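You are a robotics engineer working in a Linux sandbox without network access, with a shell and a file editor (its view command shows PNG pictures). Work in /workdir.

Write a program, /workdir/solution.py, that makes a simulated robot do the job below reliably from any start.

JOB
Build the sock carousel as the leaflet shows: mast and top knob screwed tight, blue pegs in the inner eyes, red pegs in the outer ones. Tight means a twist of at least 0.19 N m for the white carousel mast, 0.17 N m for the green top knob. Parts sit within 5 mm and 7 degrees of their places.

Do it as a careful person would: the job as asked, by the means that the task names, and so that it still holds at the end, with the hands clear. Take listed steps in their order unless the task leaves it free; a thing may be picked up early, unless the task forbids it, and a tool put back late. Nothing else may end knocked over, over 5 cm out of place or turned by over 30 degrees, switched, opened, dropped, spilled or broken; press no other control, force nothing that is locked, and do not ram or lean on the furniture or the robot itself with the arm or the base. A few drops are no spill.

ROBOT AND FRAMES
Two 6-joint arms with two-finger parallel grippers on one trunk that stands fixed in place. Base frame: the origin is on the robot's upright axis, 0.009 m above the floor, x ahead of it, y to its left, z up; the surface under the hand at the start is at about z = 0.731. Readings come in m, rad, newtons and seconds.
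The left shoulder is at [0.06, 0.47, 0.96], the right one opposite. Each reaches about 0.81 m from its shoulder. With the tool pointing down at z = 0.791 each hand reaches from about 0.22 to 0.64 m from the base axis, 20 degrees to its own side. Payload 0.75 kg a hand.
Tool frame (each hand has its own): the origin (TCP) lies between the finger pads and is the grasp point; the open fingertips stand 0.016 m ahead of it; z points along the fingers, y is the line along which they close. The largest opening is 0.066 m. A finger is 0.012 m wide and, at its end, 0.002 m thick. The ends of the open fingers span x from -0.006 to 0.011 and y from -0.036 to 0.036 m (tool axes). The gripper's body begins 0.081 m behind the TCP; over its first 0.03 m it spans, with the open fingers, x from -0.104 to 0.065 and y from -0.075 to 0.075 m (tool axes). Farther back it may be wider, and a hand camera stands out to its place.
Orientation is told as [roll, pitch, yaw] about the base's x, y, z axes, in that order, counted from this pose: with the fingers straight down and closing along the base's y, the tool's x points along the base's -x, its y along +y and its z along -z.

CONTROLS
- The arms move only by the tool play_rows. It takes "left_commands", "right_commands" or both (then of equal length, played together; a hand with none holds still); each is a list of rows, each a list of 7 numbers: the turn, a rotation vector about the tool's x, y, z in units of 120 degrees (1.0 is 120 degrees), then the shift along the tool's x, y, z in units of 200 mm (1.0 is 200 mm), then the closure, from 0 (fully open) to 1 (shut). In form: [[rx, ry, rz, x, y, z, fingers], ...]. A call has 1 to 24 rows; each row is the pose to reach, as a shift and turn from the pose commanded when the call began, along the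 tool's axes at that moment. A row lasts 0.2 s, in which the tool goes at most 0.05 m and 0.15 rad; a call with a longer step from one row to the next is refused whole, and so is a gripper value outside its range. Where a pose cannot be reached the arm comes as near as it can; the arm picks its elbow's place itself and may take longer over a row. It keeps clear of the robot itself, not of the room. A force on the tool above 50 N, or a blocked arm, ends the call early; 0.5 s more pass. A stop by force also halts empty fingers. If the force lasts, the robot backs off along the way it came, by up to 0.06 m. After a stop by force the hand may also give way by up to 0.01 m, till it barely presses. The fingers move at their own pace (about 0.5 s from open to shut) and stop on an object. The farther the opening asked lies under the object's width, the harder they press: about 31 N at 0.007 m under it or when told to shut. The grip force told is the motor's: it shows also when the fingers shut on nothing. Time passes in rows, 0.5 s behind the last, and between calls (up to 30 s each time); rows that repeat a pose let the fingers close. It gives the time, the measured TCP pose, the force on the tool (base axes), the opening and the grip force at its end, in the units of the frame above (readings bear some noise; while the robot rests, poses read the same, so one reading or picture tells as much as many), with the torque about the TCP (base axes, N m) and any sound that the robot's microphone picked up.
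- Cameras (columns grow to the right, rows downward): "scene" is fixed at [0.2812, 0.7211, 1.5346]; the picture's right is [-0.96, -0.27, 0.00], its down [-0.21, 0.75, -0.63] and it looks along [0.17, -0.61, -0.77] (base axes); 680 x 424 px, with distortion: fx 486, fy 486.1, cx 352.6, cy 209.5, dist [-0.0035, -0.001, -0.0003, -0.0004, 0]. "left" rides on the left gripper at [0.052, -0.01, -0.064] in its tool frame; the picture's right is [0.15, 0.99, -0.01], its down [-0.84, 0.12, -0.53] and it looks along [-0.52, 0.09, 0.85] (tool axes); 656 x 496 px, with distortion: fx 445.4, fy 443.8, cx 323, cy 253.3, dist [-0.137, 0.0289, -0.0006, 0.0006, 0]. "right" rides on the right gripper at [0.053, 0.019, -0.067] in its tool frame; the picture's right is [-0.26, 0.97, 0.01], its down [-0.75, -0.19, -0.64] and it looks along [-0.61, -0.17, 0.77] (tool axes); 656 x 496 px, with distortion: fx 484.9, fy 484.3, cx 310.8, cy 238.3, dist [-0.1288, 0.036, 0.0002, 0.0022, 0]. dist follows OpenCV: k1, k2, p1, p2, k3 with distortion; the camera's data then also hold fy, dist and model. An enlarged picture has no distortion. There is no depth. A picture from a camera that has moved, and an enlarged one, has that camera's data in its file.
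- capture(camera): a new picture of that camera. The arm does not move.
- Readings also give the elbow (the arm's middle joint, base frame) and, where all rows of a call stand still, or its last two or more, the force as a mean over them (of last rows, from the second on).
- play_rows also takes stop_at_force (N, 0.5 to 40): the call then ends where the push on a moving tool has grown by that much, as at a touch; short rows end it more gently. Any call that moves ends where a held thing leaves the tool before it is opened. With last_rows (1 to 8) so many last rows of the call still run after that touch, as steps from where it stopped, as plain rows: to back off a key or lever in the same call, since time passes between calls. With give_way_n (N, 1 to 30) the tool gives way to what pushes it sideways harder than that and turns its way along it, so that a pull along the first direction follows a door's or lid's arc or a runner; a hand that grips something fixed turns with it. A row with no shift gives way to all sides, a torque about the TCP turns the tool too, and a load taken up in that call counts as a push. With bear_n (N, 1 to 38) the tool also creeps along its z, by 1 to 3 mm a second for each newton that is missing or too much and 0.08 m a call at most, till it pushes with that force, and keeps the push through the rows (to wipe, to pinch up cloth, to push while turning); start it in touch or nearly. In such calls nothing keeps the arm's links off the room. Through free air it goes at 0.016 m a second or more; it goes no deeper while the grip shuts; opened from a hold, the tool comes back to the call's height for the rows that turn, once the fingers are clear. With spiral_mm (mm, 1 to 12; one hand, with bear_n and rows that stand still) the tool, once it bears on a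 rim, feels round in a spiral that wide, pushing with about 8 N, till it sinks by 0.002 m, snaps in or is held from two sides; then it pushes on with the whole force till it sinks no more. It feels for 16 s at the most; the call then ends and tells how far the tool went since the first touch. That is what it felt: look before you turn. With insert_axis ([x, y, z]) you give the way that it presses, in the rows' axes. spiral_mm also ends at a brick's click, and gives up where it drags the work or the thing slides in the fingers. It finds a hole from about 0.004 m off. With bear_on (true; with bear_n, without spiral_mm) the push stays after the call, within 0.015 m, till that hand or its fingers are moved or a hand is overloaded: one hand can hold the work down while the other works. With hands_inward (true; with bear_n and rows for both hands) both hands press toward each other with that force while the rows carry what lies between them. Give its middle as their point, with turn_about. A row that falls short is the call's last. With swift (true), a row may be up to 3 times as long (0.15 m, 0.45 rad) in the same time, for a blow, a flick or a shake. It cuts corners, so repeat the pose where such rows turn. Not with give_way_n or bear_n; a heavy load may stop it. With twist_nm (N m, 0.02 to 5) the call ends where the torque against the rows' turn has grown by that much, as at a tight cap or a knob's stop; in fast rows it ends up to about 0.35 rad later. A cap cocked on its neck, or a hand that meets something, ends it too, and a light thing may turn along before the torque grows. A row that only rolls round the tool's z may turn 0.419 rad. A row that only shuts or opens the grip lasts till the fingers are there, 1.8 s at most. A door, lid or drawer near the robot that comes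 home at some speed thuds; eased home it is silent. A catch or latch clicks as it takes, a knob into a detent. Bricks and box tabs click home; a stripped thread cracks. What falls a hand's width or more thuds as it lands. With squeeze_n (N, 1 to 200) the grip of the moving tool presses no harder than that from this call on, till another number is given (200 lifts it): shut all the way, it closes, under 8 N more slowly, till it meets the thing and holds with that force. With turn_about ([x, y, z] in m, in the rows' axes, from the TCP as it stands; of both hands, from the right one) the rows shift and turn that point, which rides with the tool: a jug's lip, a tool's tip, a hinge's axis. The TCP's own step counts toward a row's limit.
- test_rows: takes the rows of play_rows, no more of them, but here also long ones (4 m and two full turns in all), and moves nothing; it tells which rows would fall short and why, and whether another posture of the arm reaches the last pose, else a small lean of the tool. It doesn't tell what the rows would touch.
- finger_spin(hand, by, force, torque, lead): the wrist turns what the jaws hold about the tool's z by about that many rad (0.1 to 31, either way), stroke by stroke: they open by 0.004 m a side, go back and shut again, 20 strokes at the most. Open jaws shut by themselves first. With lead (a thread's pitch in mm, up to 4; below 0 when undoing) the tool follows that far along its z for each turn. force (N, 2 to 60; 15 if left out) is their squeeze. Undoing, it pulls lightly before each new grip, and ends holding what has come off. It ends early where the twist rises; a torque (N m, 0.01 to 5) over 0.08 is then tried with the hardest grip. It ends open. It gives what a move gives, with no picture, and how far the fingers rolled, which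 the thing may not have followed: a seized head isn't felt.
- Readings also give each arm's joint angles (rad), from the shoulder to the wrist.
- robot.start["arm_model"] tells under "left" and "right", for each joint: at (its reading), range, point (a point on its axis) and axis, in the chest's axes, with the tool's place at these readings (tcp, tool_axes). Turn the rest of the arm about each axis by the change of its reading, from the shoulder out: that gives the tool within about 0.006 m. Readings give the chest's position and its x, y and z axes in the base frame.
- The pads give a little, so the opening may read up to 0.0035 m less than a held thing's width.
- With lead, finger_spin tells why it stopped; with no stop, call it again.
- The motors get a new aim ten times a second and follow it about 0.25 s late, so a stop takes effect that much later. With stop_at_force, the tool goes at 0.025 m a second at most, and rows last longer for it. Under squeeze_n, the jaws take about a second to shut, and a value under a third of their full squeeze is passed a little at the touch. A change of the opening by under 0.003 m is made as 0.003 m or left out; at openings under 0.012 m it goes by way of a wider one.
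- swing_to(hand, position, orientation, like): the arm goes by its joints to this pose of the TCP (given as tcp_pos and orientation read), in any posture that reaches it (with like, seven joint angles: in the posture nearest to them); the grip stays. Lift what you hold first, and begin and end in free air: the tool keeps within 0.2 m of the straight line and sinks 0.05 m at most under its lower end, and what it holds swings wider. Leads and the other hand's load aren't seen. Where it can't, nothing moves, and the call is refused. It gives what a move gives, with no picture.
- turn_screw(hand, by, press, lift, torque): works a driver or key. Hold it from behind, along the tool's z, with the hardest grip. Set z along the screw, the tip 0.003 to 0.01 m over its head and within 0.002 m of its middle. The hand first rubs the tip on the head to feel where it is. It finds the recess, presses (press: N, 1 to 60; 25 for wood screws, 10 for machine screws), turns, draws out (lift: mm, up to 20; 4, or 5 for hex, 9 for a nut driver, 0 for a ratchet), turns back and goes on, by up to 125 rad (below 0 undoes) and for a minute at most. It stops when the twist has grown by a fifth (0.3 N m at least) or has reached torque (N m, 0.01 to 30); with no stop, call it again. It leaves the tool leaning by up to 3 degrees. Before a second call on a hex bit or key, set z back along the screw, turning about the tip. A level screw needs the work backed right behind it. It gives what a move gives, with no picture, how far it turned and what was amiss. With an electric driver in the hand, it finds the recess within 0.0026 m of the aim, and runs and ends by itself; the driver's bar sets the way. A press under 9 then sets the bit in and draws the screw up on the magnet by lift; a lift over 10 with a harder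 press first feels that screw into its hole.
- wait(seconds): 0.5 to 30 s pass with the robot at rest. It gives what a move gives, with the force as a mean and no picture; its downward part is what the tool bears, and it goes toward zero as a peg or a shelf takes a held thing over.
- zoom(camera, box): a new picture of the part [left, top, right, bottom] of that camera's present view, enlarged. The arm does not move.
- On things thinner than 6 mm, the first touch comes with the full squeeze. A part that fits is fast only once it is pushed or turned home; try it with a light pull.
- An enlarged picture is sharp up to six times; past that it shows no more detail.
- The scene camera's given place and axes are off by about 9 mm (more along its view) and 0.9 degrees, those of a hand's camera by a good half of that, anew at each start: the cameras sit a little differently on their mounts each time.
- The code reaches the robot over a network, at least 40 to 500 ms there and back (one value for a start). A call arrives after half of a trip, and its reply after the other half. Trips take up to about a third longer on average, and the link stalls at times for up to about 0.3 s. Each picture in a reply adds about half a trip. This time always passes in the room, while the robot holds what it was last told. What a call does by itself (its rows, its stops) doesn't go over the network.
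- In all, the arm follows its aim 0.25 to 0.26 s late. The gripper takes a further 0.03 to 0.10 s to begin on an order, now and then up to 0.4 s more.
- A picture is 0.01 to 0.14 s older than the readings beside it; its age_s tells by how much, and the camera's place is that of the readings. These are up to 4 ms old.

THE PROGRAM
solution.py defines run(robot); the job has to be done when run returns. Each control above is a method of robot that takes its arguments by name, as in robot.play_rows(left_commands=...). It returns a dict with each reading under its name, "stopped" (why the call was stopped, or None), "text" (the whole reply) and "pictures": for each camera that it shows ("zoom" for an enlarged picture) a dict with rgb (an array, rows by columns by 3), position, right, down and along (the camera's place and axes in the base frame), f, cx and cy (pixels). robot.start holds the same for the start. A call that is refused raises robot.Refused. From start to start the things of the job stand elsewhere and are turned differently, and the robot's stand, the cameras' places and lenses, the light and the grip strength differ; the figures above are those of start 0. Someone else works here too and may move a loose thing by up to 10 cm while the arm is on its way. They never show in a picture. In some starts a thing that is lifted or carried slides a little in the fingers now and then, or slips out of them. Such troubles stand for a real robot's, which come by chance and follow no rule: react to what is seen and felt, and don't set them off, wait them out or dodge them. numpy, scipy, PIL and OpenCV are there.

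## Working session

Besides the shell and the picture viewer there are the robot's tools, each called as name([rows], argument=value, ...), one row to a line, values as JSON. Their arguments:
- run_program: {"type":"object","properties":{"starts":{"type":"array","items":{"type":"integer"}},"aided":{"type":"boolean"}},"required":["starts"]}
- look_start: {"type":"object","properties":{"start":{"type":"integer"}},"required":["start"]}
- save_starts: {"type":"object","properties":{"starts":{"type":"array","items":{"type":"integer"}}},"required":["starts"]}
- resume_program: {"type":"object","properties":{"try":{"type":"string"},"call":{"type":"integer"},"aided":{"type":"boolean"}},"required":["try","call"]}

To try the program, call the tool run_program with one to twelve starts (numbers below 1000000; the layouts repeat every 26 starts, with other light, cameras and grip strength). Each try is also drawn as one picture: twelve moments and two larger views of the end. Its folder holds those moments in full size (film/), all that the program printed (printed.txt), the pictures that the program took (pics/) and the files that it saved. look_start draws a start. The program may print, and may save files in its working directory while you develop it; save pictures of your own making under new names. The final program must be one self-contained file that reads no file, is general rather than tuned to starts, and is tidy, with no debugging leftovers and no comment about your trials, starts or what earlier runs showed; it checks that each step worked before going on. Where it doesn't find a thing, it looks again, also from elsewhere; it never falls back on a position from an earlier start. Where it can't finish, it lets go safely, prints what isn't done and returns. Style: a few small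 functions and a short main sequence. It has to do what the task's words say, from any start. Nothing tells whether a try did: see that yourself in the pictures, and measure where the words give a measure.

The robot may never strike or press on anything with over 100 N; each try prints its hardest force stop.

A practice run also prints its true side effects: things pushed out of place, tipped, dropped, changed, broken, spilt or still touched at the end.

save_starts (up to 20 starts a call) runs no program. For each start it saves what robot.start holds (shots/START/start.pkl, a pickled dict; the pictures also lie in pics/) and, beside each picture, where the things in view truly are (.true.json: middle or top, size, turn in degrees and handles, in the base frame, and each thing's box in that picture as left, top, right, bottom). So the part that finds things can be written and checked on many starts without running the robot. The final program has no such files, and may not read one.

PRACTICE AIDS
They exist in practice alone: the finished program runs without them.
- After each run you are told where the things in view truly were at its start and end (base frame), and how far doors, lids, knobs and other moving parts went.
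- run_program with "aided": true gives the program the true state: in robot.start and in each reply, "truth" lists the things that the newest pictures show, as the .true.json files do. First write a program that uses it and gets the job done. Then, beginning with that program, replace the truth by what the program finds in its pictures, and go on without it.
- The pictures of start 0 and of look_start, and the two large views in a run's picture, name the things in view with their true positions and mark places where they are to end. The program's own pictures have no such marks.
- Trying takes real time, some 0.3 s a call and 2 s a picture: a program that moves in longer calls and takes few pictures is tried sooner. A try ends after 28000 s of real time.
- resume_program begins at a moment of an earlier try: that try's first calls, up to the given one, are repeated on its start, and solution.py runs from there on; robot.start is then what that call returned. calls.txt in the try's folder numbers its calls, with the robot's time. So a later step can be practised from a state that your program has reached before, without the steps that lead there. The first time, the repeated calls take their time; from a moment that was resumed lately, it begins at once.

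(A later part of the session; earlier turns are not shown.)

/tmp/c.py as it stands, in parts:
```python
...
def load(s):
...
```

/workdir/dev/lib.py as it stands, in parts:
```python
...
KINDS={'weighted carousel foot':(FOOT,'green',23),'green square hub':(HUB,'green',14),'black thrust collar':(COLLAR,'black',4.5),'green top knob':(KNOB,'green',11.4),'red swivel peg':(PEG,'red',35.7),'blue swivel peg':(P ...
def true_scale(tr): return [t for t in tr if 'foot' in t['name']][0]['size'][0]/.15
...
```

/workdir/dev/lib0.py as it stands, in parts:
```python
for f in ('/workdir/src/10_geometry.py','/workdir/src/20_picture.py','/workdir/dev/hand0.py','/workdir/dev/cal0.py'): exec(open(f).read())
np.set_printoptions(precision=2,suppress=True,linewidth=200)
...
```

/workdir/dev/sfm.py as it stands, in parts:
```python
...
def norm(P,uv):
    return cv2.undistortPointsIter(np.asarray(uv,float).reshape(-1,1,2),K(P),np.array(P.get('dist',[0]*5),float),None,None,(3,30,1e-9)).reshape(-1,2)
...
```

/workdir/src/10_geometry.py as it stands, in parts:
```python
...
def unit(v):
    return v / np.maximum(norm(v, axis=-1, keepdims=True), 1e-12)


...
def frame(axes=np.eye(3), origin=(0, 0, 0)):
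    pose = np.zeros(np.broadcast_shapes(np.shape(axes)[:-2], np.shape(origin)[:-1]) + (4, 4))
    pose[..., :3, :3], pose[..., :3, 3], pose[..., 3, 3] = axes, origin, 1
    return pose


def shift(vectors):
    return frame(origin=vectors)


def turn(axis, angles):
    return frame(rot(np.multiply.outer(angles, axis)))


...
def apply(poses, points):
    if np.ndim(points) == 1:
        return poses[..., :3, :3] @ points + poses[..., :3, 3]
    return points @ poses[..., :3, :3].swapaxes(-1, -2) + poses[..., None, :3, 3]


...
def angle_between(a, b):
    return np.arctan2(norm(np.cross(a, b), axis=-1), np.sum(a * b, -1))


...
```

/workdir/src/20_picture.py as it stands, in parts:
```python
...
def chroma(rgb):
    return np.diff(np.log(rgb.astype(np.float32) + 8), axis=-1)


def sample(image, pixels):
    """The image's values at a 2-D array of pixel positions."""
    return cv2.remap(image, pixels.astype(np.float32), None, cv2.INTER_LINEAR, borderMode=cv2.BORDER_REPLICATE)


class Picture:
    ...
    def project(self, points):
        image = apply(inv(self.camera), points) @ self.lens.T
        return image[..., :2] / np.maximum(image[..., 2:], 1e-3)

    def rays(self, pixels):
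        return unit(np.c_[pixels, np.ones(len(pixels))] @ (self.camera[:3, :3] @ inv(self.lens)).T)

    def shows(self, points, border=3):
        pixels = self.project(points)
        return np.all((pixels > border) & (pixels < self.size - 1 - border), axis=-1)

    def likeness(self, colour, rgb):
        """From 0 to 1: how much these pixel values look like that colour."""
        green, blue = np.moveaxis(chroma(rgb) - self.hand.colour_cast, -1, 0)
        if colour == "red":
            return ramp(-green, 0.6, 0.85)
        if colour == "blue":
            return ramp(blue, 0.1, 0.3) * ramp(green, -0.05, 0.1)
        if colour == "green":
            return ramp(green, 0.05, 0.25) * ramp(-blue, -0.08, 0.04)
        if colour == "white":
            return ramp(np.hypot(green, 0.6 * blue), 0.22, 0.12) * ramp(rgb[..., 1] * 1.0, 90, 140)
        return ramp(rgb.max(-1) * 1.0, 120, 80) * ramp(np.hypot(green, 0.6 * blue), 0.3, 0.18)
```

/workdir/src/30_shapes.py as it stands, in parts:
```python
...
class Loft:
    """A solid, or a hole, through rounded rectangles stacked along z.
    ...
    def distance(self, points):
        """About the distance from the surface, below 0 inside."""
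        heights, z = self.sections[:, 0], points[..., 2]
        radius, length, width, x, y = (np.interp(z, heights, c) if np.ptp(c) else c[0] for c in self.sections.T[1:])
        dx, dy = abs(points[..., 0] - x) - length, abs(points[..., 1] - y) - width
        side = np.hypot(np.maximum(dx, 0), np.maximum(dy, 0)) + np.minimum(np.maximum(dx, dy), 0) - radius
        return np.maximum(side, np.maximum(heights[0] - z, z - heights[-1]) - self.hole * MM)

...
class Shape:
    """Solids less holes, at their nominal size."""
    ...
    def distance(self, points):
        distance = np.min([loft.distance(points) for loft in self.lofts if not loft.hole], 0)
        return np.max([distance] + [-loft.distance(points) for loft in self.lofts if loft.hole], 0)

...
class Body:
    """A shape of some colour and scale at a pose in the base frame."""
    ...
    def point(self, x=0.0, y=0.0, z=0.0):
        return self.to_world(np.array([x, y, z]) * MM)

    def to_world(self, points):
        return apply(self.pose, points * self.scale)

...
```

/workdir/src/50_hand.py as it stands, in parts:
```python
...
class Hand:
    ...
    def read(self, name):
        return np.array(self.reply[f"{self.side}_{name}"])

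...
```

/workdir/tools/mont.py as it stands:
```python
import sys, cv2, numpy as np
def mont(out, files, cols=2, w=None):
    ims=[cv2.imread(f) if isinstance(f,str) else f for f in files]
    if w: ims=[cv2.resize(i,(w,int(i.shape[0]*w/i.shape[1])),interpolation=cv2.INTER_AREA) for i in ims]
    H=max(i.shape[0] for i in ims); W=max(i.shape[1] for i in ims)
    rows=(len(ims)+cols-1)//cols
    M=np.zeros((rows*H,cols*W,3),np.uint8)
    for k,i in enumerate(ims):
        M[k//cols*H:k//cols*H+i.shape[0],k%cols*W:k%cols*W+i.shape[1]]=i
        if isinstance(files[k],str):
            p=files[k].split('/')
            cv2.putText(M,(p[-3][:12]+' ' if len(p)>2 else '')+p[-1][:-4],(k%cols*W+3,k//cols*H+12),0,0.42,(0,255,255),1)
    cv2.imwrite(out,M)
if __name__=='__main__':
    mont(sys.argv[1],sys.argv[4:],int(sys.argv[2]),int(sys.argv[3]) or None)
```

```bash
cd /workdir; df -h . | tail -1
cat > /tmp/o.py <<'EOF'
import sys; sys.path[:0]=['/workdir/dev','/workdir/tools']
from lib import *
from mont import mont
ims=[]
for s in (0,3,5,6,8,11):
    H,P,spots,tr=pickle.load(open(f'cache/s{s}','rb')); ft=[t for t in tr if 'foot' in t['name']][0]; z=ft['foot_top_z'][0]
    xs,ys=np.arange(.8,.1,-.0025),np.arange(.6,-.6,-.0025); G=np.stack(np.broadcast_arrays(xs[:,None],ys[None],z),-1)
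    V=np.array([np.where((p.shows(G)&(sample(p.rgb,p.project(G)).max(-1)>0)&(sample(np.max([q.rgb.max(-1) for q in P if q.hand is p.hand],0),p.project(G))>110))[...,None],sample(p.rgb,p.project(G)),np.nan) for p in P],np.float32)
    import warnings; warnings.simplefilter('ignore')
    M=np.nan_to_num(np.nanmedian(V,0)).astype(np.uint8)[...,::-1].copy(); n=np.isfinite(V[...,0]).sum(0)
    on=spots[abs(spots[:,2]-z)<.004]
    for q in on: cv2.circle(M,(int((.6-q[1])/.0025),int((.8-q[0])/.0025)),1,(255,0,0),-1)
    for sd in SHOULDER.values(): cv2.circle(M,(int((.6-sd[1])/.0025),int((.8-sd[0])/.0025)),int(.525/.0025),(255,255,0),1)
    ims.append(M); print(s,len(on),n[[80,120,160,200]][:,20::40].tolist())
mont('view/a.png',ims,3,None)
EOF
python3 /tmp/o.py
```

```text
/dev/vda        252G  3.2G   79G   4% /
0 5 [[5, 5, 7, 11, 10, 13, 14, 13, 14, 10, 6, 5], [5, 6, 10, 11, 15, 15, 17, 13, 11, 11, 11, 5], [5, 7, 10, 14, 14, 16, 16, 16, 16, 12, 8, 5], [5, 7, 8, 11, 13, 15, 16, 12, 12, 10, 8, 6]]
3 9 [[7, 7, 9, 11, 14, 14, 15, 13, 12, 11, 7, 6], [5, 9, 11, 13, 15, 15, 16, 15, 14, 11, 9, 6], [6, 11, 14, 14, 15, 16, 16, 14, 15, 15, 12, 6], [5, 8, 13, 13, 13, 16, 16, 12, 13, 13, 8, 5]]
5 26 [[4, 4, 10, 14, 13, 15, 14, 13, 11, 7, 5, 5], [6, 7, 11, 14, 16, 15, 15, 16, 13, 10, 6, 5], [8, 11, 14, 13, 17, 18, 17, 16, 14, 13, 11, 6], [6, 8, 14, 15, 14, 15, 13, 14, 15, 12, 8, 7]]
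6 1 [[5, 3, 9, 9, 12, 14, 14, 12, 11, 9, 7, 7], [6, 7, 9, 12, 15, 15, 14, 12, 13, 10, 9, 7], [5, 6, 10, 14, 14, 14, 15, 14, 13, 14, 9, 5], [5, 6, 10, 12, 11, 13, 16, 13, 14, 12, 9, 6]]
8 25 [[4, 6, 8, 9, 13, 15, 14, 9, 11, 8, 4, 4], [7, 10, 11, 13, 15, 16, 15, 13, 12, 9, 6, 5], [7, 10, 12, 13, 17, 16, 17, 15, 12, 12, 7, 5], [6, 8, 11, 13, 13, 16, 13, 12, 13, 11, 8, 5]]
11 20 [[4, 4, 7, 11, 11, 13, 13, 13, 9, 8, 5, 3], [5, 6, 9, 12, 15, 16, 16, 14, 14, 11, 5, 3], [5, 8, 12, 14, 16, 17, 16, 15, 16, 13, 9, 4], [6, 7, 9, 12, 12, 13, 15, 12, 12, 10, 7, 4]]
```

View /workdir/view/a.png

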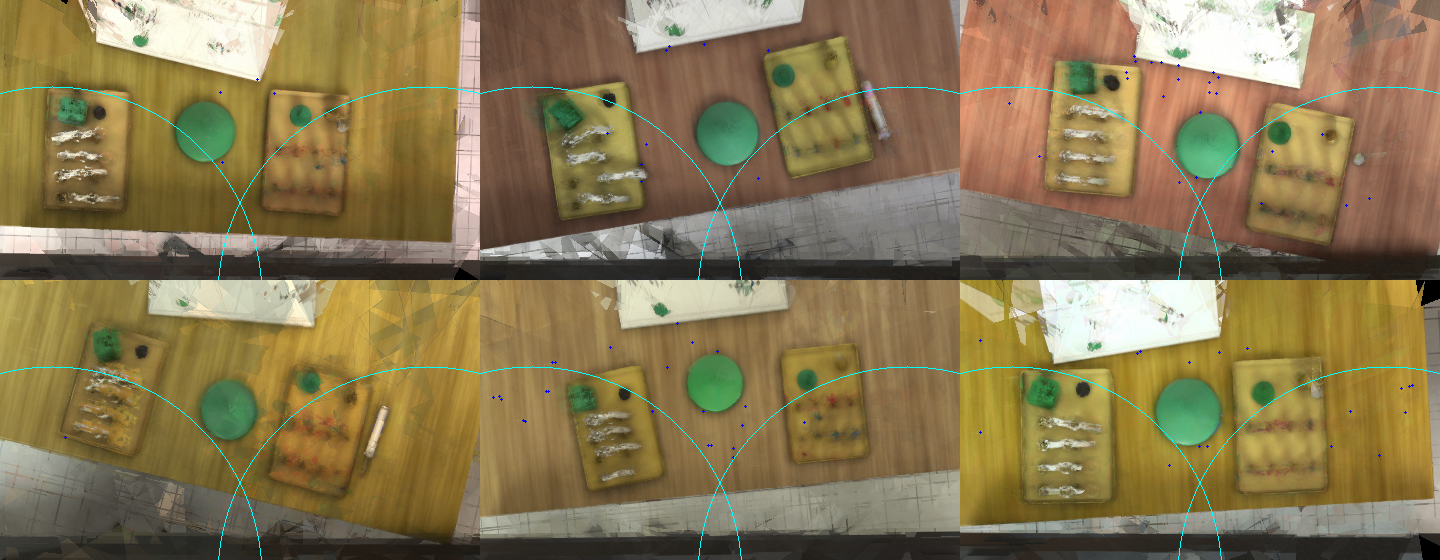

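```bash
cd /workdir && python3 - <<'EOF'
p='/workdir/src/20_picture.py'; s=open(p).read()
s=s.replace('''    def likeness(self''','''    def unhidden(self):
        """1 where the hand's own fingers are not in the way."""
        mask = np.ones(self.rgb.shape[:2], np.uint8)
        for body in self.fingers:
            edges = body.to_world(body.shape.edges[:, 0])
            pixels = self.project(np.r_[edges, edges - 15 * MM * body.axis])
            cv2.fillConvexPoly(mask, cv2.convexHull(pixels[abs(pixels).max(1) < 3e4].astype(np.int32)), 0)
        return cv2.erode(mask, np.ones((9, 9))).astype(np.float32)

    def likeness(self''').replace('''    def rays(self, pixels):
        return unit(np.c_[pixels, np.ones(len(pixels))] @ (self.camera[:3, :3] @ inv(self.lens)).T)

''','')
open(p,'w').write(s)
EOF
cat > src/45_find.py <<'EOF'
# ---------------------------------------------------------------- finding things on the table

VOXEL = 3 * MM
CORNER, GRID = np.array([0.12, -0.72]), (210, 480)
RESTS = {FOOT: [Z], MAST: [Z, (1, 0, 0.034)], COLLAR: [Z, X], HUB: [Z, X], KNOB: [Z, -Z, (-0.8, 0, -0.59)],
         ARM: [Z, (-0.1, 0, 1), (-0.2, 0, 1), -Z, (0, 1, 0.33), (0, -1, 0.33)], PEG: [Z, -Z, (1, 0, 0.14)]}


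def top_view(picture, image, height):
    """The image as it falls on the level grid at that height."""
    cell = np.array([[0, VOXEL, CORNER[0]], [VOXEL, 0, CORNER[1]], [0, 0, height], [0, 0, 1]])
    return cv2.warpPerspective(image, picture.lens @ (inv(picture.camera) @ cell)[:3], GRID[::-1],
                               flags=cv2.INTER_LINEAR | cv2.WARP_INVERSE_MAP)


def colour_votes(pictures, colour, heights):
    """For each voxel, the share of the pictures that show the colour there."""
    masks = [np.dstack([p.likeness(colour, p.rgb), np.ones(p.rgb.shape[:2])]).astype(np.float32)
             * p.unhidden()[..., None] for p in pictures]
    sums = (sum(top_view(p, mask, height) for p, mask in zip(pictures, masks)) for height in heights)
    return np.dstack([total[..., 0] / np.maximum(total[..., 1], 3) for total in sums])


def resting_poses(shape):
    """The ways in which a shape can lie with its middle over the origin."""
    for up in unit(np.array(RESTS[shape], float)):
        pose = turn(unit(np.cross(up, Z) + 1e-6 * X), angle_between(up, Z)) @ shift(-shape.middle)
        is_round = abs(up[2]) == 1 and shape not in (HUB, ARM)
        yield from turn(Z, np.arange(0, 1 if is_round else 360, 6) * DEG) @ shift(-apply(pose, shape.edges[:, 0]).min(0) * Z) @ pose


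def probes(shape):
    """Points within the shape and points just around it."""
    points = np.random.default_rng(0).uniform(shape.low - 9 * MM, shape.high + 9 * MM, (6000, 3))
    depth = shape.distance(points)
    coloured = np.min([loft.distance(points) for loft in shape.lofts if loft.coloured], 0) < 0
    return np.array([points[(depth < -MM) & coloured][:100], points[(depth > 3 * MM) & (depth < 8 * MM)][:100]])


def guesses(shape, colour, scale, pictures, floor, known):
    """Yields the bodies that best fill the voxels of their colour, the best one first."""
    heights = floor + VOXEL * np.arange(int(min(norm(shape.high - shape.low), 0.14) / VOXEL) + 4)
    votes, origin = colour_votes(pictures, colour, heights), np.r_[CORNER, floor]

    def clear(body, margin):
        cells = np.argwhere(votes > 0.2)
        votes[tuple(cells[body.distance(origin + cells * VOXEL) < margin].T)] = 0.2

    def score(cells):
        values = votes[tuple(np.moveaxis(np.clip(cells, 0, np.array(votes.shape) - 1), -1, 0))].mean(-1)
        return values[..., 0] - 0.7 * values[..., 1]

    for body in known:
        clear(body, 2 * MM)
    places = np.argwhere(ndimage.binary_dilation(votes.max(2) > 0.55, iterations=2)[..., None] & [True] * 4)
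    places, points, trials = places[::1 + len(places) // 12000 * 2], probes(shape), []
    for pose in resting_poses(shape):
        cells = np.round(apply(pose, points) * scale / VOXEL).astype(int)
        best = places[np.argsort(-score(places[:, None, None] + cells[:, :12]))[:250]]
        trials += [(value, place, pose, cells) for value, place in zip(score(best[:, None, None] + cells), best) if value > 0.25]
    for value, place, pose, cells in sorted(trials, key=lambda trial: -trial[0]):
        if score(place + cells) > value - 0.08:
            body = Body(shape, colour, frame(pose[:3, :3], pose[:3, 3] * scale + origin + place * VOXEL), scale)
            body.value = value
            yield body
            clear(body, 3 * MM)


def find_leaflet(spots):
    """The slanted sheet behind the work, as a slab through the spots of its print."""
    spots = spots[np.all((spots > [0.45, -0.5, 0.74]) & (spots < [0.95, 0.5, 1.05]), axis=1)]
    if len(spots) < 8:
        return []
    a, b, c = spots[np.random.default_rng(0).integers(len(spots), size=(3, 300))]
    normals = unit(np.cross(b - a, c - a) + 1e-9)
    on_plane = abs(normals @ spots.T - np.sum(normals * a, 1, keepdims=True)) < 3 * MM
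    spots = spots[on_plane[on_plane.sum(1).argmax()]]
    normal = np.linalg.svd(spots - spots.mean(0))[2][2]
    level = unit(np.cross(Z, normal))
    axes = np.c_[level, np.cross(normal, level), normal]
    middle = axes @ ((spots @ axes).min(0) + (spots @ axes).max(0)) / 2
    return [Body(Shape(Loft((-12, 0, 260, 200), (12, 0, 260, 200))), "white", frame(axes, middle))]


def white_balance(hand, pictures, leaflet):
    paper = leaflet.to_world(np.stack(np.meshgrid(*[np.linspace(-0.08, 0.08, 12)] * 2, [0]), -1)[:, :, 0])
    rgb = np.vstack([sample(p.rgb, p.project(paper))[p.shows(paper)] for p in pictures if p.hand is hand])
    rgb = rgb[(rgb.min(1) > 130) & (rgb.max(1) < 250)]
    if len(rgb) > 40:
        hand.colour_cast = np.clip(np.median(chroma(rgb), 0), -0.2, 0.2)


EOF
cat > /tmp/f.py <<'EOF'
import sys; sys.path[:0]=['/workdir/dev','/workdir/tools']
from lib import *
for s in map(int,sys.argv[1:]):
    H,P,spots,tr=pickle.load(open(f'cache/s{s}','rb')); t0=time.time()
    lf=find_leaflet(spots)
    for h in H: white_balance(h,P,lf[0])
    foot=next(guesses(FOOT,'green',1,P,.735,lf)); fit(foot,P,reach=10*MM,slack=(0,0,0,.02,.02,.02,.1)); f=fit(foot,P,slack=(0,0,0,.02,.02,.02,.1))
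    ft=[t for t in tr if 'foot' in t['name']][0]; off=foot.point(0,0,23)-ft['centre']
    print(s,'foot %.2f'%f,off*1000,'scale %.3f %.3f'%(foot.scale,true_scale(tr)),'leaf',lf[0].point(),lf[0].axis,[h.colour_cast for h in H],'%.0fs'%(time.time()-t0))
    known=lf+[foot]; o=''
    for name,n in (('green square hub',1),('green top knob',1),('black thrust collar',1),('white carousel mast',1),('white carousel arm',4),('blue swivel peg',4),('red swivel peg',4)):
        S,c,z=KINDS[name]; t0=time.time(); o+=' |'+name[-4:]
        for k,b in enumerate(itertools.islice(guesses(S,c,foot.scale,P,foot.point()[2],known),n+1)):
            ps=sorted([p for p in P if p.shows(b.middle)],key=lambda p:norm(p.camera[:3,3]-b.middle))[:8]
            f=fit(b,ps,known[1:],reach=4*MM); c0=b.point(S.middle[0]/MM,0,z)-off
            d=min([norm(c0-t['centre']) for t in tr if t['name']==name] or [-.001])
            o+=(' %d/%d/%.0f' if k<n else ' (%d/%d/%.0f)')%(b.value*100,f*100,d*1000)
            if k<n: known.append(b)
        o+=' %.0fs'%(time.time()-t0)
    print(o)
EOF
export OMP_NUM_THREADS=1 OPENBLAS_NUM_THREADS=1; python3 /tmp/f.py 0 1 2 3 4 5 6 > /tmp/o1 2>&1 & python3 /tmp/f.py 7 8 9 10 11 12 36 > /tmp/o2 2>&1; wait; cat /tmp/o1 /tmp/o2
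```

```text
0 foot 0.82 [ 3.36 -6.02 -1.23] scale 0.979 0.980 leaf [0.68 0.11 0.81] [ 0.85 -0.19 -0.49] [array([-0.01, -0.1 ], dtype=float32), array([-0.09, -0.11], dtype=float32)] 4s
 | hub 66/80/2 (45/15/350) 3s |knob 65/76/-1 (58/7/-1) 2s |llar 62/85/2 (51/42/438) 2s |mast 55/62/6 (53/15/643) 5s | arm 70/89/2 67/93/2 62/93/2 61/82/2 (49/22/288) 10s | peg 70/55/4 64/69/5 60/45/4 58/39/5 (28/5/25) 3s | peg 55/53/4 55/53/4 54/40/4 54/43/5 (25/7/33) 3s
1 foot 0.89 [0.72 1.78 0.07] scale 1.078 1.080 leaf [ 0.66 -0.07  0.81] [-0.85  0.14  0.51] [array([-0.06, -0.04], dtype=float32), array([-0.  , -0.04], dtype=float32)] 4s
 | hub 64/87/3 (44/10/510) 3s |knob 65/99/-1 (57/39/-1) 3s |llar 61/88/3 (54/48/654) 2s |mast 59/18/594 (56/18/672) 5s | arm 68/92/4 65/91/4 61/88/4 50/13/407 (48/14/387) 9s | peg 69/83/2 64/72/2 63/67/1 62/74/1 (31/23/7) 3s | peg 69/68/2 62/59/1 60/58/1 60/58/3 (31/20/12) 3s
2 foot 0.90 [ 1.63 -1.5   2.25] scale 1.000 1.000 leaf [0.75 0.02 0.82] [-0.86 -0.05  0.5 ] [array([-0.06, -0.03], dtype=float32), array([ 0.04, -0.04], dtype=float32)] 4s
 | hub 64/78/2 (45/16/363) 3s |knob 67/99/-1 (61/12/-1) 2s |llar 60/31/1040 (55/35/1022) 2s |mast 57/92/4 (52/30/654) 5s | arm 64/90/2 61/89/1 59/86/1 52/86/2 (48/4/406) 9s | peg 62/64/3 61/72/4 59/69/4 58/72/4 3s | peg 60/66/2 58/68/4 56/64/3 55/66/2 (25/3/42) 4s
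3 foot 0.84 [-2.56 -0.32  0.01] scale 1.030 1.033 leaf [0.76 0.02 0.84] [ 0.85  0.17 -0.5 ] [array([ 0.  , -0.05], dtype=float32), array([ 0.  , -0.02], dtype=float32)] 4s
 | hub 66/81/2 (45/14/547) 3s |knob 64/96/3 (57/18/240) 2s |llar 64/91/1 (44/34/994) 2s |mast 56/37/351 (53/24/682) 5s | arm 59/90/1 59/87/2 56/89/2 52/86/1 (48/10/434) 9s | peg 65/76/3 63/70/2 61/61/2 58/60/3 (25/3/39) 3s | peg 60/67/3 59/72/3 58/73/3 56/64/2 3s
4 foot 0.83 [ 3.58 -1.82  2.57] scale 0.942 0.940 leaf [ 0.68 -0.04  0.82] [-0.86 -0.03  0.51] [array([ 0.  , -0.02], dtype=float32), array([-0.01, -0.06], dtype=float32)] 4s
 | hub 64/82/2 (46/8/477) 3s |knob 64/97/-1 (58/27/-1) 2s |llar 66/83/3 (56/41/973) 2s |mast 65/51/51 (53/20/699) 6s | arm 63/92/3 61/92/2 61/93/3 56/94/3 (48/14/332) 9s | peg 57/65/3 57/56/3 56/59/4 55/62/4 3s | peg 60/60/4 54/61/4 53/61/4 52/60/3 3s
5 foot 0.88 [-2.48  0.83  1.05] scale 1.051 1.053 leaf [ 0.66 -0.05  0.82] [-0.85  0.16  0.51] [array([ 0.  , -0.05], dtype=float32), array([ 0.02, -0.09], dtype=float32)] 4s
 | hub 64/86/3 (44/12/505) 3s |knob 67/98/-1 (58/13/-1) 3s |llar 64/79/3 (59/36/934) 2s |mast 59/96/3 (55/13/670) 5s | arm 69/93/3 65/92/4 64/87/2 59/92/2 (47/16/430) 8s | peg 58/71/3 58/62/3 55/60/3 54/50/3 3s | peg 56/58/4 55/54/4 55/43/3 51/54/3 3s
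6 foot 0.73 [-4.73 -0.78  4.89] scale 0.952 0.953 leaf [0.73 0.01 0.81] [ 0.86 -0.06 -0.5 ] [array([ 0.01, -0.12], dtype=float32), array([-0.06, -0.18], dtype=float32)] 4s
 | hub 66/75/1 (45/11/511) 3s |knob 64/86/-1 (57/7/-1) 2s |llar 54/90/1 (48/35/575) 2s |mast 60/70/52 (52/23/678) 4s | arm 67/87/3 64/83/3 63/84/2 61/90/2 (48/25/466) 8s | peg 66/72/5 62/55/3 57/53/2 56/63/4 3s | peg 56/50/4 55/51/2 52/54/3 50/53/5 2s
7 foot 0.85 [ 0.69 -0.72  2.38] scale 1.080 1.080 leaf [0.67 0.05 0.82] [-0.87  0.    0.49] [array([-0.04, -0.02], dtype=float32), array([-0.03, -0.07], dtype=float32)] 4s
 | hub 67/72/3 (43/7/478) 3s |knob 67/97/2 (57/29/251) 2s |llar 59/83/4 (49/33/591) 2s |mast 61/35/11 (48/5/487) 5s | arm 63/84/3 59/74/3 59/85/2 47/12/203 (46/9/191) 8s | peg 67/81/2 62/56/4 58/62/3 56/55/4 (27/7/33) 3s | peg 64/76/3 60/54/2 59/54/3 55/54/6 (27/3/28) 3s
8 foot 0.90 [0.21 6.82 1.67] scale 0.925 0.927 leaf [0.72 0.09 0.79] [-0.87 -0.1   0.49] [array([-0.  , -0.13], dtype=float32), array([-0.01, -0.14], dtype=float32)] 4s
 | hub 65/93/5 (44/20/328) 3s |knob 65/100/3 (57/16/239) 3s |llar 57/82/4 (53/55/478) 2s |mast 54/36/492 (53/17/574) 5s | arm 69/92/4 68/92/4 63/87/4 62/80/5 (47/13/278) 9s | peg 70/81/3 65/74/5 62/65/4 61/73/5 3s | peg 65/89/3 63/70/5 62/72/3 59/66/5 3s
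9 foot 0.91 [-0.63  3.47  2.89] scale 0.929 0.933 leaf [0.68 0.02 0.82] [ 0.85  0.14 -0.5 ] [array([-0.12, -0.02], dtype=float32), array([-0.  , -0.04], dtype=float32)] 4s
 | hub 65/79/5 (45/7/477) 3s |knob 65/82/-1 (57/25/-1) 3s |llar 70/83/4 (55/41/589) 2s |mast 55/67/4 (49/12/367) 5s | arm 67/89/4 64/90/3 58/80/4 54/81/4 (46/10/219) 8s | peg 67/76/3 61/65/2 60/65/3 58/67/2 3s | peg 63/66/4 61/63/2 58/59/3 57/58/2 (25/10/10) 4s
10 foot 0.89 [ 1.7  -3.53 -0.74] scale 1.050 1.053 leaf [0.66 0.07 0.82] [-0.86 -0.02  0.5 ] [array([-0.01,  0.05], dtype=float32), array([-0.03, -0.02], dtype=float32)] 4s
 | hub 65/81/3 (44/7/479) 3s |knob 65/92/-1 (58/34/-1) 3s |llar 61/87/4 (61/34/973) 2s |mast 53/21/624 (51/87/2) 5s | arm 75/88/2 61/77/3 57/90/2 52/37/293 (51/38/307) 8s | peg 59/69/2 58/72/2 57/75/3 57/58/1 3s | peg 57/66/2 57/60/2 56/68/1 49/95/2 (29/10/36) 3s
11 foot 0.87 [ 1.73 -1.14  2.51] scale 1.079 1.080 leaf [0.65 0.16 0.81] [-0.86 -0.14  0.5 ] [array([ 0.06, -0.08], dtype=float32), array([-0.02, -0.09], dtype=float32)] 4s
 | hub 68/73/3 (47/10/540) 3s |knob 65/94/-1 (58/22/-1) 3s |llar 70/86/3 (55/38/452) 2s |mast 60/92/2 (52/21/606) 5s | arm 72/94/2 69/92/3 53/81/3 50/24/227 (50/47/328) 8s | peg 62/57/3 61/63/2 60/59/3 59/65/2 3s | peg 59/63/3 56/60/3 52/49/3 50/54/3 3s
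12 foot 0.89 [-3.11 -1.19  0.27] scale 1.000 1.000 leaf [0.72 0.01 0.82] [-0.87 -0.02  0.5 ] [array([-0.06, -0.07], dtype=float32), array([-0.06, -0.06], dtype=float32)] 4s
 | hub 64/79/1 (45/17/192) 3s |knob 67/89/-1 (60/18/-1) 2s |llar 61/84/2 (53/16/587) 2s |mast 64/57/53 (55/19/662) 5s | arm 68/91/3 65/91/1 60/92/2 59/90/2 (47/30/879) 9s | peg 65/66/1 64/63/2 64/56/2 61/70/2 (27/18/9) 3s | peg 64/68/2 63/67/2 62/69/2 61/66/1 (25/19/13) 3s
36 foot 0.82 [ 1.82 -2.88 -0.3 ] scale 1.048 1.053 leaf [0.67 0.07 0.83] [ 0.86  0.03 -0.51] [array([-0.11, -0.16], dtype=float32), array([-0.04, -0.08], dtype=float32)] 4s
 | hub 64/83/3 (44/9/472) 3s |knob 66/93/-1 (57/21/-1) 3s |llar 65/93/5 (50/13/900) 2s |mast 56/84/2 (54/18/996) 4s | arm 66/88/4 64/73/3 62/91/3 57/90/4 (51/25/253) 8s | peg 60/70/3 58/64/2 57/68/3 55/57/2 3s | peg 58/66/3 56/63/2 54/52/0 47/87/3 (27/11/42) 3s
```

```bash
cd /workdir && ls && wc -l src/* dev/* tools/*
```

```text
cache
ckpt
dev
pics
runs
shots
solution.py
src
start0
tools
view
    126 src/10_geometry.py
     63 src/20_picture.py
    110 src/30_shapes.py
     32 src/32_parts.py
     75 src/35_fit.py
     94 src/40_calibrate.py
     92 src/45_find.py
    121 src/50_hand.py
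      0 dev/__pycache__
     84 dev/cal0.py
     44 dev/dims.py
     47 dev/grav.py
     32 dev/hand0.py
     44 dev/kin.py
     98 dev/lib.py
      4 dev/lib0.py
     24 dev/models.py
     48 dev/sfm.py
      0 tools/__pycache__
     15 tools/mont.py
      8 tools/truth.py
   1161 totalwc: dev/__pycache__: Is a directory
wc: tools/__pycache__: Is a directory
```

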